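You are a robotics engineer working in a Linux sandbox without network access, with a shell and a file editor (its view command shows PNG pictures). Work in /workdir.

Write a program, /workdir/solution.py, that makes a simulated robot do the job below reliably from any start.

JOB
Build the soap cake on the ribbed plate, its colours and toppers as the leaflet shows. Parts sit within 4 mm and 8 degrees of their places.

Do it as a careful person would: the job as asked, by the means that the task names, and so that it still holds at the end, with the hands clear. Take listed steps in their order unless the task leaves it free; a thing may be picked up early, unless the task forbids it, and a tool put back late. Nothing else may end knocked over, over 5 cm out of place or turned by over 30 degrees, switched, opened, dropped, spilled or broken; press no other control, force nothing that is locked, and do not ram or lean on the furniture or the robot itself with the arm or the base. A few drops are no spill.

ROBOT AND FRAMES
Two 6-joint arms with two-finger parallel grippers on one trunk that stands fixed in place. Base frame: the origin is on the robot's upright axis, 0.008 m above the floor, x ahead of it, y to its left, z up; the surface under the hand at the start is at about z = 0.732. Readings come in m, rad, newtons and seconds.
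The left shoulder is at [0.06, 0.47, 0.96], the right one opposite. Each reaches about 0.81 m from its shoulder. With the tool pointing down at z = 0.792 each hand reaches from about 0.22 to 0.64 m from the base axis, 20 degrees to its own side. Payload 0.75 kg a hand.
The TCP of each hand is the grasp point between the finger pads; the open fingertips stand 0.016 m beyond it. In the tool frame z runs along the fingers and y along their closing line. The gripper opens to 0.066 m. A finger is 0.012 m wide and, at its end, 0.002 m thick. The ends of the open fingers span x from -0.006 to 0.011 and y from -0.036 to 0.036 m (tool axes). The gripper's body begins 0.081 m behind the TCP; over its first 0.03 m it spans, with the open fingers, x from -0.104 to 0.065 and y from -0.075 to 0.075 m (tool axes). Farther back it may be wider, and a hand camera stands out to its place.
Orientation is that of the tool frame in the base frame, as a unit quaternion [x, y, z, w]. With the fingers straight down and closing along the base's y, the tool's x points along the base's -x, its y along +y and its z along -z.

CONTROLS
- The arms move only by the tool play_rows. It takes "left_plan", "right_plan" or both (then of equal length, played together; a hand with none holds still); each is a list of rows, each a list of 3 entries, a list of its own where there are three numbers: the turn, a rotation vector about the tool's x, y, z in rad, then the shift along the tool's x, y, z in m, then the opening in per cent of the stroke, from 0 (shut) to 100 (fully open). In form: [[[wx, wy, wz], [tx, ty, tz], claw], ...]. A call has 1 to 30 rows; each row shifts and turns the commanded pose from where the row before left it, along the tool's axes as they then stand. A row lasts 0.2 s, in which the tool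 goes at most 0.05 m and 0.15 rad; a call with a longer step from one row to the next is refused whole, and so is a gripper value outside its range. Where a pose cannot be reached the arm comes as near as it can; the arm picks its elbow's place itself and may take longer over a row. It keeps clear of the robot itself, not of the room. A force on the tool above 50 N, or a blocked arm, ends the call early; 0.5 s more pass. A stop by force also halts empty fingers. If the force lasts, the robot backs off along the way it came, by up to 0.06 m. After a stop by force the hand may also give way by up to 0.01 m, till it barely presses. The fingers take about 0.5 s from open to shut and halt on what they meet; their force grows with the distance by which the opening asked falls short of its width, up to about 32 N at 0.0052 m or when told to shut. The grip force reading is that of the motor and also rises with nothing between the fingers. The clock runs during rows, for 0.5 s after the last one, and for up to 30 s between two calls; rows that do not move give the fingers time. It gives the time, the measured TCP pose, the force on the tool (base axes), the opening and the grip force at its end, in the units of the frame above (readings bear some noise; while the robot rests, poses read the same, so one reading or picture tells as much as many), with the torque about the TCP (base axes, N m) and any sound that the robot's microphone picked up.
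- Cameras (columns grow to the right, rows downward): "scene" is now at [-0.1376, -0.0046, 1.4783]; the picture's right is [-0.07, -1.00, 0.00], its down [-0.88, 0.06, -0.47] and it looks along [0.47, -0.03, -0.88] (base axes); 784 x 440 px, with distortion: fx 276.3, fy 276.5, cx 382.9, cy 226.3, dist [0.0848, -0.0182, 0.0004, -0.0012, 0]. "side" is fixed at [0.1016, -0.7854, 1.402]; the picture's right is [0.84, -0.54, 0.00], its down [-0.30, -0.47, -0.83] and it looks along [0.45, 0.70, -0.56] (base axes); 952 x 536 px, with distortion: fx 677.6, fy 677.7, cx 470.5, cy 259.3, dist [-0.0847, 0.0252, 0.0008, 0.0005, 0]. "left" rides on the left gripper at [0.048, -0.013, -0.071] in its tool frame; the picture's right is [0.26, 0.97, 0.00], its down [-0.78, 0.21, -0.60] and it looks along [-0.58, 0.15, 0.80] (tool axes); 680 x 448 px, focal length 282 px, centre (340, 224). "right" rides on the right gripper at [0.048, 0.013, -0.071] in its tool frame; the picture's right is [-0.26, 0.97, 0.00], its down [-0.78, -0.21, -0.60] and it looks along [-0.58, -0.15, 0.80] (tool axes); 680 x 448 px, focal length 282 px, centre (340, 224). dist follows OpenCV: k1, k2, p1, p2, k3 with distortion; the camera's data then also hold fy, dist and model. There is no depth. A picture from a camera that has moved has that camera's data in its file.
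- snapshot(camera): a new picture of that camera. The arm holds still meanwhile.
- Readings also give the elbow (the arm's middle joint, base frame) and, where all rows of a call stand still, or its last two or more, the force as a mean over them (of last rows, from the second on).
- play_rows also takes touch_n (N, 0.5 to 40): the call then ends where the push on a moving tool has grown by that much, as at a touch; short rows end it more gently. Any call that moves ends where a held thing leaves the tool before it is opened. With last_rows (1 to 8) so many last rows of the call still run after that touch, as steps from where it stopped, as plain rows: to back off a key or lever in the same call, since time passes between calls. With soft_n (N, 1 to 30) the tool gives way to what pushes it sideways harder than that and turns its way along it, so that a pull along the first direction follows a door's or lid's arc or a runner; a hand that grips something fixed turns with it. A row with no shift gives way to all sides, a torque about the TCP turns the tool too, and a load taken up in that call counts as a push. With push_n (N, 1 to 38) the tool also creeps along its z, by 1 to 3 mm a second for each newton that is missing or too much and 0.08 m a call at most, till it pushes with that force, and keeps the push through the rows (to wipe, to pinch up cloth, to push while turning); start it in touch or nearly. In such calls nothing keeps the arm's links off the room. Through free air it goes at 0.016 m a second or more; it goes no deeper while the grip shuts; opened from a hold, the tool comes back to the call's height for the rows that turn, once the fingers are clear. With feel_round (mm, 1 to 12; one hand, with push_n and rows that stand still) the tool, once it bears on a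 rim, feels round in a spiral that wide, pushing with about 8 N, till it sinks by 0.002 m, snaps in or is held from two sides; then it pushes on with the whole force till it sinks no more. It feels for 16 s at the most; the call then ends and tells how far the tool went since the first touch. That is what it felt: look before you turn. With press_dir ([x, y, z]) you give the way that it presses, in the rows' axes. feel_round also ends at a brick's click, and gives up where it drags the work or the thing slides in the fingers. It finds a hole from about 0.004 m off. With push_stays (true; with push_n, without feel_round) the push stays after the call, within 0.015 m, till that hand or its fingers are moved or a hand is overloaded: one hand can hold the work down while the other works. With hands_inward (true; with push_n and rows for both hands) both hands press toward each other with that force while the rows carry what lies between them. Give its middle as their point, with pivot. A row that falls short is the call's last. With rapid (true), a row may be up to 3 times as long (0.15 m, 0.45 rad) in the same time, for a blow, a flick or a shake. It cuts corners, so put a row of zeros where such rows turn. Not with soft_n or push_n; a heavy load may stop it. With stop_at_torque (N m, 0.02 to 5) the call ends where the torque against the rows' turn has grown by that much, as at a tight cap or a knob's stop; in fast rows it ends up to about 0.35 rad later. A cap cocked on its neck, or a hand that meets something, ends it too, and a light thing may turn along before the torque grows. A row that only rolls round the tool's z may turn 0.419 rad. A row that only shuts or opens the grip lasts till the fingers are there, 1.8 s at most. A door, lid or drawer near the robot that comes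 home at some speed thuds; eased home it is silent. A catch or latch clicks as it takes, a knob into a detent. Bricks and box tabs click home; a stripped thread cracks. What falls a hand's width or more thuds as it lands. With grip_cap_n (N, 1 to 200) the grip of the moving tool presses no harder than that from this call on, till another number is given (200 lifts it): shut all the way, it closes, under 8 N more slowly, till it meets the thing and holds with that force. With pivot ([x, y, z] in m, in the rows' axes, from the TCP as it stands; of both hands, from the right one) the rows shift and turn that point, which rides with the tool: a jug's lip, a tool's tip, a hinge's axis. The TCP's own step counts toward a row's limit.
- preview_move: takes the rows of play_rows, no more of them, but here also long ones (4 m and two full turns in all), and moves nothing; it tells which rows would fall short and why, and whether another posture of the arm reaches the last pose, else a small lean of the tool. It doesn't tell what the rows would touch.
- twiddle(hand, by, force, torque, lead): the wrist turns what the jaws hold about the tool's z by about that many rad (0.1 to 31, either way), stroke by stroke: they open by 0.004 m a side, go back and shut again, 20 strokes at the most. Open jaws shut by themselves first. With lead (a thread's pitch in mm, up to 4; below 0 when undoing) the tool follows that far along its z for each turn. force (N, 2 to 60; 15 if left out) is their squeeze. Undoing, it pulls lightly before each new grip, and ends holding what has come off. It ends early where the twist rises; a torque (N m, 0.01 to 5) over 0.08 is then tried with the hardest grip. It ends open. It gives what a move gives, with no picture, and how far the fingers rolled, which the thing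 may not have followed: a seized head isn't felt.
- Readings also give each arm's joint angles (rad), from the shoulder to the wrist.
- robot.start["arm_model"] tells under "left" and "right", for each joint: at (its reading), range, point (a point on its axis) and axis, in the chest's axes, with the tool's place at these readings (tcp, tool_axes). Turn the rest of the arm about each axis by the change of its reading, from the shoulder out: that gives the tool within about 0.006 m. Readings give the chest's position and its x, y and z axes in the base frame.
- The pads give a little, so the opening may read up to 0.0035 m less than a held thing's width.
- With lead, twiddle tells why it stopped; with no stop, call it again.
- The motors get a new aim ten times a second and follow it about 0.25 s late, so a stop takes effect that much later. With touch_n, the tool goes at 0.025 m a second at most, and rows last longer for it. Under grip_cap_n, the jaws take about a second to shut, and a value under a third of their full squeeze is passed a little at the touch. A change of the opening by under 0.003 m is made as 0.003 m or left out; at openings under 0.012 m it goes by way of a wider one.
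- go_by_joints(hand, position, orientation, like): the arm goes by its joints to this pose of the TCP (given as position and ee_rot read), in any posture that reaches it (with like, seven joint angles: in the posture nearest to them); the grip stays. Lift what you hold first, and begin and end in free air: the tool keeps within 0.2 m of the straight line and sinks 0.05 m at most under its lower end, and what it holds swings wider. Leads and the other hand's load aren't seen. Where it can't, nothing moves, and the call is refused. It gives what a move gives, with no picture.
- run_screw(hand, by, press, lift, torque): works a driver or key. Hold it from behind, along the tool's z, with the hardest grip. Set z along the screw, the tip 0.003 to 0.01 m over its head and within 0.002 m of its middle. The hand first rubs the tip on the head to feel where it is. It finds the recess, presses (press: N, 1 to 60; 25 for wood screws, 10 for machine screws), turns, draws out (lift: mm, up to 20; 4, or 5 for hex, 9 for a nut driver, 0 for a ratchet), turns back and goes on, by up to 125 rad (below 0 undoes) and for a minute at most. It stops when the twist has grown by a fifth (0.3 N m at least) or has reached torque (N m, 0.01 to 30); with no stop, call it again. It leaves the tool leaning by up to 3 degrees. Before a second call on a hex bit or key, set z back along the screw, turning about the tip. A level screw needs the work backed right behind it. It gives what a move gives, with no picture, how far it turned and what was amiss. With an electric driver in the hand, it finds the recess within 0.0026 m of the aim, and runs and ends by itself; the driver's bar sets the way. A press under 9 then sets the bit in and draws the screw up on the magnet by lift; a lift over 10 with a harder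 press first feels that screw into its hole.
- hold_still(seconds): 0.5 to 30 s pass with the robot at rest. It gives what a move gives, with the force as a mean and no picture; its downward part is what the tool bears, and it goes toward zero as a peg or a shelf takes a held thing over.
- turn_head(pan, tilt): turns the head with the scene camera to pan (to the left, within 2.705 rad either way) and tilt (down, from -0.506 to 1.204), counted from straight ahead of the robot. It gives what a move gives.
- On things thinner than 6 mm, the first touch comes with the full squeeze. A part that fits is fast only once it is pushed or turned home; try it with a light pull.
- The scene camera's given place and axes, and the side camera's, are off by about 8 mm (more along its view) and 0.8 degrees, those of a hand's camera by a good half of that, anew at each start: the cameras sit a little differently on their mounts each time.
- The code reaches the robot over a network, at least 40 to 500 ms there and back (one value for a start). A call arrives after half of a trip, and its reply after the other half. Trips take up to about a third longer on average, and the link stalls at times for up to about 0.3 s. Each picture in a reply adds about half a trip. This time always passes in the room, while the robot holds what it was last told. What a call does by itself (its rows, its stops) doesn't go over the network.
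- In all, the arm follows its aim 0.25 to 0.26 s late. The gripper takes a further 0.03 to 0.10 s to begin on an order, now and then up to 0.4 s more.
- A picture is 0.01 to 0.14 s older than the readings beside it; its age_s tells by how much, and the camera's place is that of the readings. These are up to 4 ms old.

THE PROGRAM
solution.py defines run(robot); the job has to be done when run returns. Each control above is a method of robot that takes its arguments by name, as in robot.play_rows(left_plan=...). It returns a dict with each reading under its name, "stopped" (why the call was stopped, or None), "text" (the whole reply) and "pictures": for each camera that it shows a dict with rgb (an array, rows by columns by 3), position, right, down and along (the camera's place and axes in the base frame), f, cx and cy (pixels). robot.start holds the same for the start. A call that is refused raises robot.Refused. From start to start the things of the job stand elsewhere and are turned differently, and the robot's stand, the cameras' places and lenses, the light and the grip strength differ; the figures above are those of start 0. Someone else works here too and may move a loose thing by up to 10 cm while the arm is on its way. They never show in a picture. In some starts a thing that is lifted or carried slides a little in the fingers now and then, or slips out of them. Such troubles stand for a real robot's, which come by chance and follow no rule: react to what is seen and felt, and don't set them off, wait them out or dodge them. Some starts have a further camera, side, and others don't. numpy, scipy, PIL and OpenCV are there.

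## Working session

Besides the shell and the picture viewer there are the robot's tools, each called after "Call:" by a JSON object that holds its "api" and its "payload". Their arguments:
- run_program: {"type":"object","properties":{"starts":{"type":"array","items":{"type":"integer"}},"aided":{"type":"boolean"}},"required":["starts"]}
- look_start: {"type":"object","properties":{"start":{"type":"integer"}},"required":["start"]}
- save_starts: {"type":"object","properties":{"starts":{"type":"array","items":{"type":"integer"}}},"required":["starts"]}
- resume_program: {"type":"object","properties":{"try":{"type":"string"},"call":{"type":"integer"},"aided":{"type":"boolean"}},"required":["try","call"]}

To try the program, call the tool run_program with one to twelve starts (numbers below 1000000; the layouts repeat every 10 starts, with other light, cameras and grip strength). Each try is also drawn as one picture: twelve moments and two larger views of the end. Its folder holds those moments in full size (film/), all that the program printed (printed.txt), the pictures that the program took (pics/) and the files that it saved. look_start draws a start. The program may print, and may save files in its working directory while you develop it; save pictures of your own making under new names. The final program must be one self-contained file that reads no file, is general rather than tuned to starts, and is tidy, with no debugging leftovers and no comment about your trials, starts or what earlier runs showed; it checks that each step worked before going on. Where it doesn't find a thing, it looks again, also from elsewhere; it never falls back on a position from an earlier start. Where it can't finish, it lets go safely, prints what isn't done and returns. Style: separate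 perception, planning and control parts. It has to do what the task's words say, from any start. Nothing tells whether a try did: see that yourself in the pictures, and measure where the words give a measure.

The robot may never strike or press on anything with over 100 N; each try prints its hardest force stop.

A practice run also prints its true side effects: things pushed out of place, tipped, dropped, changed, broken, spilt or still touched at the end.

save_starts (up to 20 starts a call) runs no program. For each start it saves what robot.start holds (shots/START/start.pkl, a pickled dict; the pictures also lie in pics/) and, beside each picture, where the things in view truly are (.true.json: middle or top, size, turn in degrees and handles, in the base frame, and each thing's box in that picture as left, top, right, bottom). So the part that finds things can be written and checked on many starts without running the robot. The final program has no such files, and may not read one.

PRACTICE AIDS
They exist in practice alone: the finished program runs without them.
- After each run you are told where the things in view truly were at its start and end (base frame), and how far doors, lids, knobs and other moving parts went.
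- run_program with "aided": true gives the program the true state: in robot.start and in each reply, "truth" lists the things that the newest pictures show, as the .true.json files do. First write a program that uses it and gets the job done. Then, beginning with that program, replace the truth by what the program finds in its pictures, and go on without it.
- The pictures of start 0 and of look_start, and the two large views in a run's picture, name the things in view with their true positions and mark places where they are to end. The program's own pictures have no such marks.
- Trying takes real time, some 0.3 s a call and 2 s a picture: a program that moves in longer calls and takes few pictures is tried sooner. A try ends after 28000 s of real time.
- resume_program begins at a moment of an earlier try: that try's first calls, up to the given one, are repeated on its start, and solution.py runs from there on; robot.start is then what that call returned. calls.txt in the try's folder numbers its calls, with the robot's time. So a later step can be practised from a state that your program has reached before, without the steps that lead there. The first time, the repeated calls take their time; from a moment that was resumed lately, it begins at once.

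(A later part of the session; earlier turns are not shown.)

```bash
cd /workdir; cat src/50_planning.py
```

```text
# =============================================================================
# Planning: places, grasps and clearances
# =============================================================================

RELAY_COST = 6.0        # of setting a part down on the way and taking it anew


def socket_depth(place, world):
    """How far a part goes down from where it could first catch on an edge."""
    depths = {"wedge": PLATE["rim"] - PLATE["floor"], "core": WEDGE["height"]}
    return depths.get(place.name, PEG["height"]) * world.scale * MM


@cache
def hand_points():
    """Points on the shut hand, the way each moves as it opens, and the room each should have."""
    def grid(*spans):
        return np.array(list(product(*(np.linspace(*span) for span in spans)))) * MM

    blade, root = finger_solids(0)[:2]
    up = np.r_[np.linspace(0, 0.45, 10), 0.6, 0.8][:, None, None]
    finger = np.vstack([*(blade.corners[:4] * (1 - up) + blade.corners[4:] * up), root.corners,
                        grid((-10, 10, 2), (40, 40, 1), (-40, -40, 1))])
    body = np.vstack([grid((40, 68, 3), (-28, 28, 4), (-90, -60, 2)),         # camera
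                      grid((-25, 25, 3), (-75, 75, 7), (-68, -68, 1)),        # rail
                      grid((-110, -45, 4), (-25, 25, 3), (-76, -76, 1)),      # bracket
                      grid((-110, -110, 1), (-25, 25, 2), (-135, -105, 2)),
                      *(ring(6) * 0.045 + z * Z for z in (-0.14, -0.2))])     # wrist
    points = np.vstack([finger, finger * [1, -1, 1], body])
    opens = np.outer(np.repeat([0.5, -0.5, 0], [len(finger), len(finger), len(body)]), Y)
    return points, opens, np.interp(PAD[2] - points[:, 2], [0.015, 0.075], [0.5 * MM, 6 * MM])


def gaps(points, things, level):
    """Distance of points from the table and from things, as far as that is small."""
    flat = points.reshape(-1, 3)
    gap = np.minimum(flat[:, 2] - level, 0.03)
    for thing in [*things, PLATFORM]:
        corners = thing.corners
        near = np.flatnonzero(flat[:, 2] < corners[:, 2].max() + 0.03)
        near = near[((flat[near] > corners.min(0) - 0.03) & (flat[near] < corners.max(0) + 0.03)).all(1)]
        gap[near] = np.minimum(gap[near], thing.distance(flat[near]))
    return gap.reshape(points.shape[:-1])


def spare_room(tools, openings, things, level, load=()):
    """For each tool pose, the hand's least distance from anything, beyond what it needs."""
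    points, opens, needed = hand_points()
    points = points + opens * np.reshape(openings, (-1, 1, 1))
    turned, places = np.swapaxes(tools[:, :3, :3], 1, 2), tools[:, None, :3, 3]
    room = (gaps(points @ turned + places, things, level) - needed).min(1)
    return np.minimum(room, gaps(load @ turned + places, things, level).min(1)) if len(load) else room


def room_over_table(tools, openings, level):
    points, opens, needed = hand_points()
    heights = tools[:, 2, :3] @ points.T + np.outer(tools[:, 2, 1] * openings, opens[:, 1])
    return (heights - needed).min(1) + tools[:, 2, 3] - level


def tightness(room):
    """The cost of having little room to spare."""
    return np.where(room < -2 * MM, np.inf, 2 * (1 - room / (5 * MM)).clip(0) ** 2 + 8 * (room < 0))


def posture_cost(q):
    """How awkward postures are; infinite for those that the arm cannot take."""
    shoulder, elbow, forearm, wrist, roll = np.moveaxis(q[..., 1:], -1, 0)
    cost = ((0.6 - elbow).clip(0) / 0.2) ** 2 + ((0.55 - wrist).clip(0) / 0.2) ** 2
    cost += 0.15 * forearm ** 2 + 0.05 * roll ** 2 + ((wrist - 1.7).clip(0) / 0.3) ** 2
    folded = (wrist > 1.55) & (np.abs(roll) > 2.2)
    cost += ((shoulder - 1.13).clip(0) / 0.04) ** 2
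    margin = np.array([0.06, 0, 0.06, 0.06, 0.04, 0.06])
    within = ((q > JOINT_MIN + margin) & (q < JOINT_MAX - margin)).all(-1)
    return np.where(within & ~folded, cost, np.inf)


@dataclass(eq=False)
class Grasp:
    pose: np.ndarray        # of the tool, in the part's frame
    width: float
    family: tuple           # grasps of one family differ only by their lean
    lean: int               # degrees from the part's axis; positive puts the camera low
    skew: int               # degrees by which the part tips as the closing fingers square it
    cost: float


def make_grasp(family, tip, bearing, width, lean, cost, skew=0, beyond=0):
    pose = about(tip, turn(2, bearing) @ turn(0, skew * DEG)) @ tool_pose(tip, 0, lean * DEG)
    return Grasp(pose @ shift(beyond * Z), width, (family, bearing), lean, skew, cost)


def topper_grasps(shape, size):
    """Across the widest part of the head; at the end of the arm's reach, just short of that."""
    radius, height = max(HEADS[shape.name])
    tip, radius = (19 if shape.name == "berry" else height) * size * Z, radius * size
    for lean in (*range(-170, 181, 10), 45):
        yield make_grasp("full", tip, 0, 2 * radius, lean, 0, beyond=3 * MM)
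    for lean, (short, cost) in product((45, 48, 51, 54, 56), ((-0.08, 10), (0.1, 40), (0.25, 60))):
        yield make_grasp(f"{short} short", tip, 0, 2 * radius * (1 - short ** 2 / 3), lean, cost,
                         beyond=-short * radius)


def core_grasps(shape, size):
    for lean in range(-170, 181, 10):
        tip = shape.centre + (shape.height / 2 - 9 * MM) * np.cos(lean * DEG) * Z
        yield make_grasp("full", tip, 0, 2 * CORE["radius"] * size, lean, lean_cost(lean))


def wedge_grasps(shape, size):
    """Between two points of the wedge's plan: end to end is best, the others give a longer reach."""
    inner, outer = (np.array([WEDGE["inner"], WEDGE["outer"]]) - WEDGE["hole_at"])[:, None] * size * X
    chords = [("full", inner, outer, 0)]
    for face in shape.undersides[2:4]:
        far = shape.corners[np.argmin(shape.corners @ face)] * [1, 1, 0]
        chords.append(("side", far, far + face * np.ptp(shape.corners @ face), 1.5))
    for (name, one, other, cost), way, lean in product(chords, (1, -1), range(-170, 181, 10)):
        bearing, width = heading(other - one) + way * np.pi / 2, length(other - one)
        heights = {name: shape.height / 2 + 7 * size * np.cos(lean * DEG)}
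        if abs(lean) <= 50:
            heights[f"high {name}"] = shape.height - 9 * MM
        for family, height in heights.items():
            for skew in range(-15, 16, 5) if family == "full" and abs(lean) <= 30 else (0,):
                yield make_grasp(family, (one + other) / 2 + height * Z, bearing, width, lean,
                                 cost + lean_cost(lean) + (skew / 4) ** 2 + (family != name), skew)


def lean_cost(lean):
    return (np.sin((lean - 10) * DEG) / 0.6) ** 2


def grasps_of(shape, scale):
    maker = {"wedge": wedge_grasps, "core": core_grasps}.get(shape.name, topper_grasps)
    return list(maker(shape, scale * MM))


def squared(grasps):
    """For each grasp, the number of the one without skew that it becomes."""
    numbers = {(grasp.family, grasp.lean): n for n, grasp in enumerate(grasps) if not grasp.skew}
    return np.array([numbers[grasp.family, grasp.lean] if grasp.skew else n
                     for n, grasp in enumerate(grasps)])


def adopt_grasp(grasps, shape, in_hand):
    """The grasp most like the way a part sits in the hand; it is made to match if it is far off."""
    axes = slice(0, 3) if shape.period else slice(2, 3)
    unlike = [np.linalg.norm(grasp.pose[axes, :3] - in_hand[:3, axes].T) + abs(grasp.skew)
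              + 10 * length(inv(grasp.pose)[:3, 3] - in_hand[:3, 3]) for grasp in grasps]
    number = np.argmin(unlike)
    if unlike[number] > 0.15:
        slip = inv(grasps[number].pose @ in_hand)
        for grasp in compress(grasps, squared(grasps) == number):
            grasp.pose = slip @ grasp.pose
    return number


def holding(shape, pose, in_hand, like):
    """The tool pose, as much like another as it can be, that holds a shape in a pose."""
    return least_move(shape, like @ in_hand, pose) @ like


def opening_for(width, taking):
    return np.minimum(width + (18 if taking else 8) * MM, STROKE)


# =============================================================================
# Planning: which hand takes a part how, and where it sets it down
# =============================================================================

@dataclass
class Stand:
    """A hand at a part, to take it or to set it down."""
    side: str
    grasp: Grasp
    tool: np.ndarray
    q: np.ndarray
    cost: float


class Stands:
    """All the ways in which either hand can hold a part that is in one of some poses."""

    def __init__(self, models, shape, grasps, poses, level, taking):
        spins = turn(2, np.arange(0, 1 if shape.period else 360, 15) * DEG)
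        holds = spins[:, None] @ np.array([grasp.pose for grasp in grasps])
        slopes = np.einsum("pi,sgij->psgj", poses[:, 2, :3], holds[..., :3, 1:3])
        flattest = -0.12 if shape.name in HEADS and not taking else -0.55
        pose, spin, grasp = np.nonzero((slopes[..., 1] < flattest) & (np.abs(slopes[..., 0]) < 0.4))
        tools = poses[pose] @ holds[spin, grasp]
        q = np.array([model.postures(tools) for model in models])
        cost = posture_cost(q) + np.array([each.cost for each in grasps])[grasp] / 2
        cost += (0.8 + tools[:, 2, 2]).clip(0) * 8 + 10 * tools[:, 2, 1] ** 2
        self.arm, kept = np.nonzero(np.isfinite(cost))
        self.pose, self.grasp, self.tool = pose[kept], grasp[kept], tools[kept]
        self.q, self.effort = q[self.arm, kept], cost[self.arm, kept]
        self.hold = self.arm * len(grasps) + squared(grasps)[self.grasp]
        self.opening = opening_for(np.array([each.width for each in grasps]), taking)[self.grasp]
        self.cost = self.effort + tightness(room_over_table(self.tool, self.opening, level))
        self.unchecked = np.isfinite(self.cost)

    def check(self, chosen, things, level):
        """Count in the things round the chosen ones; tells whether that was still to do."""
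        chosen = np.flatnonzero(chosen & self.unchecked)
        room = spare_room(self.tool[chosen], self.opening[chosen], things, level)
        self.cost[chosen] = self.effort[chosen] + tightness(room)
        self.unchecked[chosen] = False
        return len(chosen) > 0


def least(count, index, values):
    result = np.full(count, np.inf)
    np.minimum.at(result, index, values)
    return result


class Transfer:
    """The cheapest chain of grasps that brings a part to its seat, by way of the table if need be.

    With no seat, the part is only to be put aside on a roomy spot.
    """

    def __init__(self, models, world, thing, seat, shunned=(), in_hand=None):
        self.models, self.world, self.thing, self.shunned = models, world, thing, shunned
        self.others, self.aside = world.others(thing), seat is None
        self.grasps = grasps_of(thing.shape, world.scale)
        self.held = None if in_hand is None else adopt_grasp(self.grasps, thing.shape, in_hand)
        self.holds = len(models) * len(self.grasps)
        self.leans = np.array([grasp.lean for grasp in self.grasps])
        self.goal = self.stands(np.zeros((0, 4, 4)) if self.aside else seat[None], taking=False)
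        self.goal.check(True, self.others, world.level)
        if thing.shape.name in HEADS:       # the camera has to look in under the head at the peg
            self.goal.cost += (30 - self.leans[self.goal.grasp]).clip(0, 45) * 0.2
        self.tipping = self.misfits({} if thing.shape.name in HEADS else {10: 2.5, 20: 5})
        self.finish = least(self.holds, self.goal.hold, self.goal.cost)

    def misfits(self, costs):
        """Cost of holding a part one way and letting it go as if held so many degrees otherwise."""
        families = [grasp.family for grasp in self.grasps]
        family = np.array([families.index(each) for each in families])
        apart = np.abs(wrap(self.leans - self.leans[:, None], 360))
        table = np.select([apart == angle for angle in (0, *costs)], [0, *costs.values()], np.inf)
        alike = np.kron(np.eye(len(self.models)), family == family[:, None]) > 0
        return np.where(alike, np.tile(table, (len(self.models),) * 2), np.inf)

    def stands(self, poses, taking):
        stands = Stands(self.models, self.thing.shape, self.grasps, poses, self.world.level, taking)
        for side, q in self.shunned:
            same_arm = stands.arm == [model.side for model in self.models].index(side)
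            stands.cost += 3 * same_arm * (np.abs(stands.q - q).max(1, initial=0) < 0.15)
        return stands

    @cached_property
    def relay_poses(self):
        """Ways to lie on free spots of the table, and what speaks against each."""
        world, shape = self.world, self.thing.shape
        spots = world.table_spots(0.02)
        reach = np.array([length((spots - model.shoulder)[:, :2]) for model in self.models])
        room = np.min([other.distance(spots + 8 * MM * Z) for other in [*self.others, PLATFORM]], 0)
        cost = ((shape.radius + (0.1 if self.aside else 0.04) - room).clip(0) / 0.025) ** 2
        cost += 2 * length(spots - self.thing.centre) + 2 * length(spots - world.plate.centre)
        cost[(room < 0.9 * shape.radius + 0.006) | (reach.min(0) > 0.66)] = np.inf
        rank = cost + 8 * (reach.max(0) - 0.6).clip(0, 0.15)
        rests = np.concatenate(shape.rests(16))
        tilts = (tilt_of(rests) / DEG).round()
        unsteady = np.array([tilt and LYING.get(shape.name, {}).get(tilt, 1) for tilt in tilts])
        poses, costs = [np.zeros((0, 4, 4))], [[]]
        while len(poses) <= 14 and np.isfinite(rank.min()):
            best = rank.argmin()
            poses.append(shift(spots[best]) @ rests)
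            costs.append(cost[best] + unsteady)
            rank[length(spots - spots[best]) < 0.07] = np.inf
        return np.concatenate(poses), np.concatenate(costs)

    @cached_property
    def relay(self):
        return self.stands(self.relay_poses[0], taking=True)

    def chain(self, first):
        """The best hold to begin with, given what each costs; its total; the first relay stand."""
        direct = first + self.finish
        if direct.min() <= first.min() + RELAY_COST + 2:
            return direct.argmin(), direct.min(), None
        relay, spot_costs = self.relay, self.relay_poses[1]
        while True:
            holding, layers = self.finish, []
            for _ in range(3):
                lying = least(len(spot_costs), relay.pose, relay.cost + holding[relay.hold])
                if self.aside:
                    lying[:] = 0
                putting = relay.cost + (lying + spot_costs)[relay.pose] + RELAY_COST
                layers.append((holding, putting))
                holding = np.minimum(holding, (least(self.holds, relay.hold, putting)
                                               + self.tipping).min(1))
            total, start = (first + holding).min(), (first + holding).argmin()
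            hold, stops = start, []
            for fewer, putting in reversed(layers):
                if holding[hold] < fewer[hold]:
                    stops.append((putting + self.tipping[hold, relay.hold]).argmin())
                    there = relay.pose == relay.pose[stops[-1]]
                    hold = relay.hold[there][(relay.cost + fewer[relay.hold])[there].argmin()]
                holding = fewer
            if not relay.check(np.isin(relay.pose, relay.pose[stops]), self.others, self.world.level):
                return start, total, stops[0] if stops else None

    def stand(self, stands, index, hold, cost):
        return Stand(self.models[stands.arm[index]].side, self.grasps[hold % len(self.grasps)],
                     stands.tool[index], stands.q[index], cost)

    def ways_to_take(self, thing):
        start = self.stands(thing.pose[None], taking=True)
        start.check(True, self.world.others(thing), self.world.level)
        return start, least(self.holds, start.hold, start.cost)

    def take(self):
        """How to take the part from where it lies; None if no chain leads on from there."""
        start, costs = self.ways_to_take(self.thing)
        hold, total, _ = self.chain(costs)
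        if np.isinf(total):
            return None
        return self.stand(start, np.where(start.hold == hold, start.cost, np.inf).argmin(), hold, total)

    def put(self, side):
        """Where to take the held part next, and whether that is its seat."""
        first = np.full(self.holds, np.inf)
        arm = [model.side for model in self.models].index(side)
        first[arm * len(self.grasps) + self.held] = 0
        hold, total, stop = self.chain(first)
        if np.isinf(total):
            return None, False
        if stop is not None:
            return self.stand(self.relay, stop, hold, total), False
        index = np.where(self.goal.hold == hold, self.goal.cost, np.inf).argmin()
        return self.stand(self.goal, index, hold, total), True


def taking_cost(models, world, part):
    grasps = grasps_of(part.shape, world.scale)
    stands = Stands(models, part.shape, grasps, part.pose[None], world.level, taking=True)
    stands.check(stands.cost < 15, [thing for thing in world.things if thing.kind != part.kind
                                    or thing in world.cake], world.level)
    return stands.cost.min(initial=30)


def stages(world, steps):
    """The table as it is, and as it will be after each of the steps that are still to do."""
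    yield world
    for step in steps:
        added = {place: Thing(world.shapes[place.name], place.colour, world.seat(place))
                 for place in step if place not in world.built}
        if added:
            world = copy(world)
            world.built = {**world.built, **added}
            world.loose = [thing for thing in world.loose if thing.kind != step[0].kind]
            yield world


def parts_to_rescue(models, world, steps):
    """The parts for later steps that the growing cake may cut off, and that are best fetched now."""
    tables = list(stages(world, steps))
    for part in tables[1].loose:
        turn_over = next((n for n, table in enumerate(tables) if part not in table.loose), 0)
        away = min((part.centre - model.shoulder for model in models), key=length) * [1, 1, 0]
        if turn_over and length(away) > 0.64:
            unsure = part.seen_from > 0.3
            probe = replace(part, pose=shift(unit(away) * (0.015 if unsure else 0.003)) @ part.pose)
            last = taking_cost(models, tables[turn_over], probe)
            if last > 9:
                now, *later = (taking_cost(models, table, probe) for table in tables[:turn_over])
                if unsure or now < min(last - 5, *later) + 0.5:
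                    yield part


def release_pose(place, world):
    """Where a part is let go: toppers drop the last bit, so the fingers stay off the cake."""
    return world.seat(place) @ shift((3 * MM if place.name in HEADS else 0) * Z)


def pair_up(models, world, parts, places):
    """Parts with places, in the pairing that needs the fewest relays, the hardest place first."""
    parts = list(filter(world.on_cake, parts)) or parts
    transfers = [Transfer(models, world, parts[0], release_pose(place, world)) for place in places]
    takes = [transfers[0].ways_to_take(part)[1] for part in parts]
    costs = np.array([[min((take + transfer.finish).min(), 3 * RELAY_COST)
                       for transfer in transfers] for take in takes])
    pairs = sorted(zip(*linear_sum_assignment(costs)), key=lambda pair: -transfers[pair[1]].finish.min())
    return [(parts[i], places[j]) for i, j in pairs]


# =============================================================================
# Planning: making room
# =============================================================================

SHOVE = 0.022           # how far one stroke of the fingertips moves a thing


def parts_in_the_way(models, world, part, place):
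    """The loose parts without which a part could be brought to its place."""
    bare = copy(world)
    bare.loose = [thing for thing in world.loose if thing is part or thing.shape.name in RACKS]
    transfer = Transfer(models, bare, part, release_pose(place, world))
    take = transfer.take()
    if take is None:
        return []
    tools = np.array([take.tool, transfer.goal.tool[transfer.goal.cost.argmin()]])
    openings = [opening_for(take.grasp.width, taking) for taking in (True, False)]
    return [thing for thing in world.loose
            if thing not in bare.loose and spare_room(tools, openings, [thing], 0).min() < 0]


def strokes_on_part(world, part):
    """Start, end and cost of fingertip strokes that push a part to where it has more room."""
    others, (low, high) = [*world.others(part), PLATFORM], np.percentile(part.corners[:, 2], [0, 100])
    for way in ring(16):
        swept = part.corners + np.outer([0.4, 0.8, 1.2], SHOVE * way)[:, None] + 2 * MM * Z
        if gaps(swept, others, world.level).min() > -2 * MM:
            goal = part.centre + SHOVE * way
            cost = 100 * length(goal - 0.4 * X) - 300 * min(0.07, *(other.distance(goal) for other in others))
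            back = (part.centre + way * ((part.corners - part.centre) @ way).min()) * [1, 1, 0]
            for height, run_up in product(((low + high) / 2, high - 5 * MM), (0, 0.008, 0.016, 0.026)):
                yield back + height * Z - run_up * way, back + height * Z + SHOVE * way, cost + 40 * height


def strokes_on_plate(models, world, place):
    """The same for strokes that draw the plate by its rim, so that a place comes nearer."""
    for slot in set(range(8)) - {filled.slot for filled in world.built}:
        way = world.plate.pose[:3, :3] @ ring(8)[slot]
        rim = world.plate.pose[:3, 3] + (PLATE["rim_in"] * way + (PLATE["floor"] + 2) * Z) * world.scale * MM
        reach = min(length(world.seat(place)[:3, 3] + SHOVE * way - model.shoulder) for model in models)
        yield rim - 0.012 * way, rim + (SHOVE - 0.005) * way, 300 * reach


def best_shove(models, world, moved, strokes):
    """The arm, its posture and the tool's first and last pose for the best of some strokes."""
    best, best_cost = None, np.inf
    ends, costs = np.swapaxes([stroke[:2] for stroke in strokes], 0, 1), [stroke[2] for stroke in strokes]
    staying = [thing for thing in world.things if thing not in moved]
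    for model, aside, lean, roll in product(models, (0, -40, 40), (0, 20, 40, 50), (0, -90, 90)):
        bearing = heading(moved[0].centre - model.shoulder) + aside * DEG
        tools = tool_pose(ends, bearing, lean * DEG, roll * DEG)
        q = model.postures(tools)
        room = np.minimum(spare_room(tools[0], 0, world.things, world.level),
                          spare_room(tools[1], 0, staying, world.level))
        cost = costs + posture_cost(q).max(0) + np.where(room < -MM, np.inf, (1 - room / 0.003).clip(0))
        if cost.min() < best_cost:
            best, best_cost = (model.side, q[0, cost.argmin()], *tools[:, cost.argmin()]), cost.min()
    return best


# =============================================================================
# Planning: viewpoints and routes
# =============================================================================

def backed(tool, distance):
    """A tool pose drawn back and up, so that its camera still sees where it was."""
    return shift(distance * unit(Z - tool[:3, 2])) @ tool


def steepened(tool, point):
    """A tool pose turned about a point of its frame, if need be, till its camera looks down on that."""
    excess = max(130 * DEG - tilt_of(tool), 0)
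    return about(carry(tool, point), twist(np.r_[unit(np.cross(Z, tool[:3, 2])) * excess, 0, 0, 0])) @ tool


def lookout(model, world, stand, part, opening):
    """A posture drawn back from a grasp, with room for the hand and a full view of the part."""
    def worth(q):
        camera = Camera(model.camera(q))
        room = spare_room(model.tool(q)[None], opening, world.things, world.level)[0]
        return min(room, 0.015) / 0.01 + camera.frames(camera.project(part.corners), 25).mean()

    tools = [shift(up * MM * Z) @ stand.tool @ shift((aside * X - back * Z) * MM)
             for aside in (0, 20, 40) for up, back in ((5, 70), (20, 60), (40, 40), (70, 20))]
    return max((model.solve(tool, stand.q) for tool in tools), key=worth)


def viewpoints(model, world, targets, distances, rng, leans=(0, 45)):
    """Safe postures, chosen by chance, from which the hand's camera looks at one of the targets."""
    count = 1500
    tools = tool_pose(PAD, rng.uniform(-np.pi, np.pi, count), rng.uniform(*leans, count) * DEG,
                      rng.normal(0, 1.2, count))
    rays = unit(np.outer(rng.uniform(-0.35, -0.2, count), X) + 0.15 * model.outward * Y + Z)
    aims = tools @ shift(model.mount[:3, 3] + rays * rng.uniform(*distances, (count, 1)))
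    tools = shift(rng.choice(targets, count) - aims[:, :3, 3]) @ tools
    q = model.postures(tools)
    easy = np.flatnonzero(posture_cost(q) < 1)[:300]
    return q[easy[spare_room(tools[easy], STROKE, world.things, world.level + 0.075) > 0.02]]


def varied_viewpoints(model, world, count, rng):
    """Postures that look at the plate and differ as much as they can, in a short tour."""
    q = viewpoints(model, world, [world.plate.centre], (0.21, 0.36), rng)
    chosen = [q[0]] if len(q) else []
    while 0 < len(chosen) < count:
        apart = length((q[:, None] - chosen) * [4, 3, 3, 1.5, 2, 1]).min(1)
        chosen.append(q[apart.argmax()])
    return sorted(chosen, key=lambda posture: posture[5] + posture[3])


def best_viewpoint(models, world, points, within, rng, weights=1.0, leans=(0, 45), earlier=None):
    """The arm and posture that see the most of some points from near, and across an earlier view."""
    best, best_worth = None, 0
    for model in models:
        for q in viewpoints(model, world, points, (0.6 * within, 0.9 * within), rng, leans)[:40]:
            camera = Camera(model.camera(q), fingers=Thing(OPEN_FINGERS, "white", model.tool(q)))
            seen = length(points - camera.eye) < within
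            seen[seen] = camera.shows(points[seen], world.things, -MM)
            anew = length(np.cross(unit(points - camera.eye), unit(points - earlier.eye))) if earlier else 1
            worth = (weights * seen * anew).sum() * (1 - 0.1 * posture_cost(q))
            if worth > best_worth:
                best, best_worth = (model.side, q), worth
    return best


def route(model, start, goal, opening, things, level, load=()):
    """Postures from one to another, arching up and drawing in as far as is needed to stay clear."""
    share = np.linspace(0, 1, 25)[:, None]
    bump, tries = np.sin(np.pi * share) ** 0.7, []
    for lift, draw in ((0, 0), (0.05, 0), (0.12, 0), (0.22, 0), (0.15, 0.2), (0.25, 0.45), (0.4, 0.6)):
        path = start + (goal - start) * share + bump * [0, -lift - draw, 1.3 * draw, 0, 0, 0]
        tools = np.array([model.tool(q) for q in path])
        room = spare_room(tools, opening, things, level + 0.04, load)
        short = np.minimum(0.015, np.linspace(room[0], room[-1], len(room))) - room
        stride = np.clip(0.14 // (np.abs(np.diff(path, axis=0)).sum(1).mean() + 1e-6), 1, 4)
        tries.append((short.max(), path[int(stride)::int(stride)]))
        if short.max() < 2 * MM:
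            break
    return min(tries, key=lambda pair: pair[0])[1]
```

```bash
cd /workdir; cat src/75_handling.py src/80_job.py src/70_scouting.py
```

```text
# =============================================================================
# Control: taking parts and putting them in place
# =============================================================================

EMPTY_GRIP = 4 * MM     # shut fingers that are nearer than this hold nothing


class Handler:
    """Takes and places parts, and checks each move with the hand's camera."""

    def __init__(self, body, scout):
        self.body, self.world, self.scout = body, body.world, scout
        self.shunned = []       # postures in which something has gone wrong

    @contextmanager
    def trying(self, stand):
        try:
            yield self.body.arms[stand.side]
        except Trouble:
            self.shunned.append((stand.side, stand.q))
            raise

    def transfer(self, part, place, in_hand=None):
        seat = release_pose(place, self.world) if place else None
        return Transfer(self.body.models, self.world, part, seat, self.shunned, in_hand)

    def hover(self, arm, tool, near):
        self.body.travel(arm, arm.model.solve(tool, near))
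        return arm.look()

    def take(self, part, place):
        """Take a part so that it can go on to its place; with no place, just to move it away."""
        world, views = self.world, []
        for attempt in range(4):
            stand = self.transfer(part, place).take()
            if stand is None:
                raise Blocked(f"no hand can take the {part.shape.name} as it would have to")
            with self.trying(stand) as arm:
                arm.opening, expected = opening_for(stand.grasp.width, taking=True), part.pose
                posture = lookout(arm.model, world, stand, part, arm.opening)
                view = self.body.look_from(arm.side, posture)
                views.append(view)
                part = self.scout.examine(part, views)
                tool = least_move(part.shape, expected, part.pose) @ stand.tool
                change = untwist(shift(-PAD) @ inv(stand.tool) @ tool @ shift(PAD)) / (1 + attempt)
                if (view is views[-1] and length(change[:3]) < 8 * DEG and length(change[3:]) < 6 * MM
                        and spare_room(tool[None], arm.opening, world.others(part), world.level) > -3 * MM):
                    self.close_in(arm, part, tool, views[-3:] if part.shape.name in HEADS else [view])
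                    return self.lift(arm, part, stand.grasp.width)
        raise Trouble(f"the {part.shape.name} seems to lie differently at each look")

    def close_in(self, arm, part, tool, views):
        """Bring the open fingers round a part, looking at it again on the way."""
        above = (part.corners[:, 2].max() + 5 * MM - carry(tool, PAD)[2]) / unit(Z - tool[:3, 2])[2]
        for distance in (above, 0):
            arm.align(backed(tool, distance), PAD, 2 * MM, tries=3)
            views.append(arm.look())
            before = part.pose
            if distance and part.shape.name in HEADS:
                self.world.orient(views, part)
                if before[:3, 2] @ part.pose[:3, 2] < np.cos(20 * DEG):
                    raise Trouble(f"the {part.shape.name} lies otherwise than it seemed")
            if not fit(views[-3:], [part], self.world.things, rest_doubt(part, self.world.level, 3)).good:
                raise Trouble(f"the {part.shape.name} is no longer where it was")
            tool = least_move(part.shape, before, part.pose) @ tool
        if length(arm.align(tool, PAD, 1.0 * MM)) > 4.5 * MM:
            raise Trouble(f"the fingers do not get round the {part.shape.name}")

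    def lift(self, arm, part, width):
        arm.grip()
        if abs(arm.width + 2 * MM - width) > 6 * MM:
            raise Trouble(f"the fingers did not close on the {part.shape.name} as planned")
        arm.load, arm.in_hand = part, centred(part.shape, inv(arm.tool) @ part.pose)
        self.world.forget(part)
        self.world.held = [part]
        arm.rise(0.055)
        self.check_load(arm, arm.look())

    def check_load(self, arm, view):
        """Measure how the part sits in the fingers; a white one may not show against white."""
        felt = arm.load.colour == "white" and arm.width > EMPTY_GRIP
        if not (find_in_hand(view, arm.load, arm.tool, self.world.things) or felt):
            raise Trouble(f"the {arm.load.shape.name} is not in the fingers as it was")
        arm.in_hand = inv(arm.tool) @ arm.load.pose

    def deliver(self, place):
        """Bring the held part to its place, or to a spot from which it can be taken better."""
        arm = next(arm for arm in self.body.arms.values() if arm.load)
        stand, final = self.transfer(arm.load, place, arm.in_hand).put(arm.side)
        if stand is None:
            stand, final = self.transfer(arm.load, None, arm.in_hand).put(arm.side)
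        if stand is None:
            raise Trouble(f"there is no room to set the {arm.load.shape.name} down")
        with self.trying(stand):
            if final:
                self.insert(arm, stand, place)
            else:
                self.set_down(arm, stand)

    def let_go(self, arm):
        self.world.held = []
        arm.release()
        arm.glide(backed(arm.tool, 0.06))
        return arm.look()

    def set_down(self, arm, stand):
        part, world = arm.load, self.world
        pose = stand.tool @ inv(stand.grasp.pose)

        def over_table(height):
            tool = holding(part.shape, pose, arm.in_hand, stand.tool)
            lowest = carry(tool @ arm.in_hand, part.shape.corners)[:, 2].min()
            return shift((world.level + height - lowest) * Z) @ tool

        view = self.hover(arm, backed(over_table(0), 0.07), stand.q)
        with suppress(Trouble):
            self.check_load(arm, view)
        world.review(view)
        if spare_room(over_table(2 * MM)[None], opening_for(arm.width, taking=False), world.others(part),
                      world.level - 3 * MM, carry(arm.in_hand, part.shape.corners)) < -MM:
            raise Trouble("the spot is not free")
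        arm.align(over_table(0.05), PAD, 3 * MM)
        arm.align(over_table(5 * MM), PAD, 1.5 * MM)
        arm.glide(over_table(-2 * MM), free=False)
        if part.toppled:        # in a loose grip it swings till it rests on both its ends
            arm.squeeze(2)
            arm.glide(over_table(-4 * MM), free=False)
        view = self.let_go(arm)
        part.pose, part.seen_from = at_rest(part.shape, part.pose, world.level), np.inf
        world.loose.append(part)
        world.review(view)

    def watch_cake(self, arm, view):
        """Measure the held part and the cake from where the hand is; tells whether the cake showed."""
        self.check_load(arm, view)
        return self.world.track_cake(view)

    def check_socket(self, arm, view, place):
        if not self.watch_cake(arm, view):
            raise Trouble("the cake is not where it was")
        if place.name in HEADS and self.world.judge(view, self.world.below(place)) is False:
            self.world.unsure.add(self.world.below(place))
            raise Trouble(f"{self.world.below(place)} does not seem to sit right")

    def insert(self, arm, stand, place):
        part, world = arm.load, self.world
        lip = socket_depth(place, world)
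        slant = tipped(part.shape, (inv(world.seat(place)) @ stand.tool @ inv(stand.grasp.pose))[:3, 2])

        def over_seat(height):
            """The tool's pose, and the point of its frame that has to be right."""
            core_room = np.interp(height + 2 * slant[2, 3], [0, lip], [1.5 * MM, 0.4 * MM])
            pose = world.seat(place) @ shift([core_room * (place.name == "wedge"), 0, height]) @ slant
            return holding(part.shape, pose, arm.in_hand, stand.tool), arm.in_hand[:3, 3]

        def overlooking(height):
            tool, point = over_seat(height)
            return steepened(tool, point), point

        top = max(thing.corners[:, 2].max() for thing in world.cake)
        clear = max(top - world.seat(place)[2, 3], lip) + 12 * MM
        world.level_cake()
        self.check_socket(arm, self.hover(arm, backed(overlooking(clear)[0], 0.02), stand.q), place)
        arm.align(*overlooking(clear), 1.5 * MM)
        for attempt in range(5):
            arm.align(*overlooking(lip + 5 * MM), 1.5 * MM)
            view = arm.look()
            if self.watch_cake(arm, view) and place.name in HEADS:
                world.judge(view, world.below(place))
            if length(arm.align(*over_seat(lip + 3 * MM), 0.8 * MM)) > 12 * MM:
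                break
            self.work_in(arm, over_seat, lip, (1.2 + 0.4 * attempt) * MM)
            arm.glide(*over_seat(3 * MM if place.name in HEADS else -MM), free=False)
            self.watch_cake(arm, arm.look())
            if (part.pose - world.seat(place) @ slant)[2, 3] < 0.6 * lip:
                return self.leave_in(arm, place)
            arm.glide(*over_seat(lip + 3 * MM))
        raise Trouble(f"{place} does not go in")

    def work_in(self, arm, over_seat, lip, radius):
        """Lower the part past the socket's lip in small circles, so that it finds its way in."""
        upper, point = over_seat(lip + 1.5 * MM)
        ends = [arm.model.solve(tool, arm.q, point) for tool in (upper, over_seat(lip - 3 * MM)[0])]
        share = np.linspace(0, 1, 21)
        circles = np.tile(ring(7), (3, 1)) * radius * np.minimum(1, 4 * (1 - share))[:, None]
        nimble = np.array([1, 0, 0.3, 1, 1, 0])
        rates = np.linalg.pinv(arm.model.jacobian(arm.q, point)[3:] * nimble, 0.05) * nimble[:, None]
        arm.follow(np.linspace(*ends, len(share)) + circles @ rates.T, free=False)

    def leave_in(self, arm, place):
        """Let the part go; its place stays unsure till a picture has shown it well filled."""
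        world = self.world
        world.built[place] = replace(arm.load, pose=world.seat(place), seen_from=np.inf)
        world.unsure.add(place)
        view = self.let_go(arm)
        if world.track_cake(view):
            world.judge(view, place)

    def make_way(self, part, place):
        """Put aside what blocks a part; failing that, push the part, or draw the plate nearer."""
        world, models = self.world, self.body.models
        blockers = parts_in_the_way(models, world, part, place)
        for thing in blockers:
            with suppress(Blocked):
                return self.take(thing, None)
        if blockers or np.isfinite(self.transfer(part, place).finish).any():
            thing = [*blockers, part][0]
            thing.seen_from = np.inf
            self.shove([thing], list(strokes_on_part(world, thing)))
        else:
            self.shove(world.cake, list(strokes_on_plate(models, world, place)))
        raise Trouble(f"the {part.shape.name} could not be brought to its place as things lay")

    def shove(self, moved, strokes):
        plan = strokes and best_shove(self.body.models, self.world, moved, strokes)
        if plan:
            side, q, start, end = plan
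            arm = self.body.arms[side]
            arm.opening = 0
            self.body.travel(arm, arm.model.solve(backed(start, 0.07), q))
            arm.align(backed(start, 0.015), PAD, 1.5 * MM)
            arm.align(start, PAD, 1.0 * MM, tries=3)
            arm.glide(end, free=False)

    def get_clear(self):
        """After trouble: open empty hands, and take them up from the work."""
        for arm in self.body.arms.values():
            if arm.load:
                arm.play([arm.command])
            if arm.load and arm.width < EMPTY_GRIP:
                arm.load, self.world.held = None, []
            if not arm.load and arm.opening == 0 and arm.width > 1.5 * MM:
                arm.release()
            height = carry(arm.tool, PAD)[2] - self.world.level
            if height < 0.13:
                arm.rise(0.14 - height)


# =============================================================================
# The job
# =============================================================================

TRIES_PER_PLACE = 24


class Job:
    """Goes through the leaflet's steps, always starting from what the cameras have shown."""

    def __init__(self, robot):
        self.world = World()
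        self.body = Body(robot, self.world)
        self.scout = Scout(self.body)
        self.handler = Handler(self.body, self.scout)
        self.steps = []
        self.errands = []       # where to try to bring the held part, before it is put aside
        self.examined = None    # the blocked part, once a close look has made sure how it lies
        self.rescues = Counter()

    def open_places(self):
        """The unfilled places of the first step that is not finished."""
        for step in self.steps:
            places = [place for place in step if place not in self.world.built]
            if places:
                return places
        return []

    def fetch(self, places):
        """Take a part for one of the places, or do what brings that nearer."""
        world, kind = self.world, places[0].kind
        if not world.parts(kind):
            self.scout.search(kind)
        part, place = pair_up(self.body.models, world, world.parts(kind), places)[0]
        try:
            self.errands = [place, place]
            self.handler.take(part, place)
        except Blocked:
            part = min(world.parts(kind), key=lambda other: length(other.centre - part.centre))
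            self.errands, examined, self.examined = [], self.examined, None
            if part is examined:
                self.handler.make_way(part, place)
            else:
                self.examined = self.scout.examine(part, [self.scout.close_up(part)])

    def rescue(self, part):
        """Take a part early, to put it where it stays within reach."""
        self.rescues[part.kind] += 1
        self.errands = []
        if part.seen_from > 0.3:
            self.scout.examine(part, [self.scout.close_up(part)])
        else:
            self.handler.take(part, None)

    def advance(self):
        world, places = self.world, self.open_places()
        if world.unsure:
            self.scout.inspect()
        elif world.held:
            place = self.errands.pop() if self.errands else None
            self.handler.deliver(place if place in places else None)
        else:
            for part in parts_to_rescue(self.body.models, world, self.steps):
                if self.rescues[part.kind] < 5:
                    return self.rescue(part)
            self.fetch(places)

    def recover(self):
        """After trouble, take stock anew; a part that has slipped out may be in its place."""
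        self.handler.get_clear()
        self.scout.survey()
        places = self.open_places()
        if places and not self.world.held:
            on_table = [part for part in self.world.parts(places[0].kind) if not self.world.on_cake(part)]
            if len(on_table) < len(places):
                self.world.unsure.update(places)

    def build(self):
        """Fill all places; it is done when a last inspection has found every part in its own."""
        world, tries, troubled, inspected = self.world, Counter(), False, False
        while self.open_places() or world.unsure or not inspected:
            if not (self.open_places() or inspected):
                world.unsure = set(world.built)
            inspected = not self.open_places()
            tries[len(world.built)] += not world.held or troubled
            if tries[len(world.built)] > TRIES_PER_PLACE:
                raise Trouble("there is no headway after many tries")
            try:
                if troubled:
                    self.recover()
                self.advance()
                troubled = False
            except (Trouble, self.body.robot.Refused) as trouble:
                print(f"Looking again: {trouble}.")
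                troubled = True

    def wind_up(self):
        """Leave with empty hands, clear of the work."""
        for _ in range(4):
            with suppress(Trouble, self.body.robot.Refused):
                self.handler.get_clear()
                if self.world.held:
                    self.handler.deliver(None)
                return self.body.park()

    def run(self):
        try:
            for arm in self.body.arms.values():
                arm.get_in_step()
            self.scout.get_bearings()
            self.steps = self.scout.read_leaflet()
            self.build()
            print("The cake is built.")
        except (Trouble, self.body.robot.Refused) as trouble:
            undone = [str(place) for step in self.steps for place in step
                      if place not in self.world.built or place in self.world.unsure]
            print(f"Stopping: {trouble}. Not done: {', '.join(undone) or 'the whole cake'}.")
        self.wind_up()


def run(robot):
    Job(robot).run()


# =============================================================================
# Control: looking round
# =============================================================================

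GAZES = [(0.0, 0.85), (0.15, 0.95), (-0.15, 0.75), (0.0, 1.05), (0.3, 0.8), (-0.3, 0.9)]


class Scout:
    """Moves the cameras to find out what the job needs to know."""

    def __init__(self, body):
        self.body, self.world = body, body.world
        self.rng = np.random.default_rng(0)

    def get_bearings(self):
        """Find plate and leaflet, calibrate the arms on the plate, and take stock of the table."""
        for gaze in GAZES:
            if self.find_landmarks(self.body.overview(*gaze)) and self.calibrate_cameras(gaze):
                return
        raise Trouble("the plate and the leaflet were not found")

    def find_landmarks(self, view):
        world = self.world
        world.leaflet = find_leaflet(view, world.level)
        if not (world.leaflet and world.find_cake(view, height_doubt=25)):
            return False
        world.rescale(stand_on(world.plate, view.eye, world.level))
        return True

    def sight_plate_all_round(self, arm):
        plate, postures, views = self.world.plate, [], []
        for q in varied_viewpoints(arm.model, self.world, 10, self.rng):
            views.append(self.body.look_from(arm.side, q))
            postures.append(arm.q)
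        arm.light = measure_light(views, plate.centre, 0.13)
        for q, view in zip(postures, views):
            view.balance(arm.light)
            yield sight_plate(arm.model, q, view, plate)

    def calibrate_cameras(self, gaze):
        """Tells whether it worked; it does not if the plate was moved meanwhile."""
        body, world = self.body, self.world
        rough, sightings = world.plate.pose, []
        for arm in body.arms.values():
            own = list(filter(None, self.sight_plate_all_round(arm)))
            if len(own) < 7:
                return False
            sightings += own
        view = body.overview(*gaze)
        if not world.find_cake(view) or length((world.plate.pose - rough)[:2, 3]) > 5 * MM:
            return False
        pose = calibrate(body.models, sightings, rough)[0]
        sightings += filter(None, [sight_fingers(each.model, each.q, each.view) for each in sightings[::3]])
        pose, factor, misfits = calibrate(body.models, sightings, pose)
        error = aim_error(view, world.plate.pose[:3, 3], pose[:3, 3], factor)
        body.head_error, view.pose = body.head_error @ error, view.pose @ error
        world.rescale(factor)
        world.plate.pose, world.level = pose, pose[2, 3]
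        world.leaflet, world.loose = find_leaflet(view, world.level), []
        world.table = view.on_level(table_outline(view), world.level)
        world.review(view)
        return world.leaflet and np.percentile(misfits, 75) < 6

    def read_leaflet(self):
        """The steps of the leaflet, each as the places that it fills; two readings must agree."""
        world, readings = self.world, []
        reader = LeafletReader(world.leaflet)
        for _ in range(30):
            with suppress(Trouble):
                view = self.look_at(reader.targets(), 0.42, leans=(15, 60))
                reader.read(view, world.others(world.leaflet))
            if not reader.unread:
                steps, reader = reader.steps(), LeafletReader(world.leaflet)
                if steps and steps in readings:
                    return steps
                readings.append(steps)
        raise Trouble("the leaflet could not be read")

    def survey(self):
        """A new look at the whole table, after something was not as expected."""
        world, before = self.world, self.world.plate.pose
        for gaze in GAZES:
            view = self.body.overview(*gaze)
            if world.find_cake(view):
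                change = untwist(inv(before) @ world.plate.pose)
                if length(change[3:5]) < 5 * MM and abs(change[2]) < 5 * DEG:
                    world.move_cake(before)     # the hands' cameras have measured it more finely
                world.review(view)
                return view
        raise Trouble("the plate is not to be seen")

    def look_at(self, points, within, **wishes):
        """A hand's picture that shows as many of some points as can be."""
        viewpoint = best_viewpoint(self.body.models, self.world, points, within, self.rng, **wishes)
        if not viewpoint:
            raise Trouble("no hand can look there")
        return self.body.look_from(*viewpoint)

    def close_up(self, part, earlier=None):
        top = part.corners[part.corners[:, 2].argmax()] + 3 * MM * Z
        return self.look_at(top[None], 0.24, leans=(0, 60), earlier=earlier)

    def examine(self, part, views):
        """The part as the last of some views shows it; a toppled one gets a look from its side, too."""
        part = self.world.find_again(views, part)
        if part.toppled and len(views) == 1:
            with suppress(Trouble):
                views.append(self.close_up(part, earlier=views[0]))
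                self.world.orient(views, part)
        return part

    def inspect(self):
        """Look at the unsure places till it is clear of each whether it is well filled."""
        world, verdicts = self.world, Counter()
        while world.unsure:
            places = sorted(world.unsure, key=lambda place: (place.name in HEADS, str(place)))
            tops = [carry(world.seat(place), np.array([0.02, 0, world.shapes[place.name].height + MM]))
                    for place in places]
            view = self.look_at(np.array(tops), 0.25)
            if not world.track_cake(view):
                raise Trouble("the cake is not where it was")
            for place in filter(world.unsure.__contains__, places):
                verdicts[place, world.judge(view, place)] += 1
                if verdicts[place, None] > 6:
                    world.unsure.discard(place)
                if verdicts[place, False] > world.credit(place):
                    world.vacate(place)
                    world.review(view)

    def search(self, kind):
        """Look for a part with the head, then with the hands, first where the head cannot see."""
        world, overview = self.world, self.survey()
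        spots = world.table_spots(0.025, inset=-0.06) + 0.015 * Z
        spots = spots[(PLATFORM.distance(spots) > 0.01) & (world.leaflet.distance(spots) > 0)]
        weights = np.where(overview.shows(spots, world.things, 12 * MM), 1.0, 3.0)
        for _ in range(16):
            if world.parts(kind):
                return
            view = self.look_at(spots, 0.33, weights=weights)
            world.review(view)
            weights[view.shows(spots, world.things, 0) & (length(spots - view.eye) < 0.33)] *= 0.1
        if not world.parts(kind):
            world.refuted.clear()
            raise Trouble("no {} {} is to be found".format(*kind))
```

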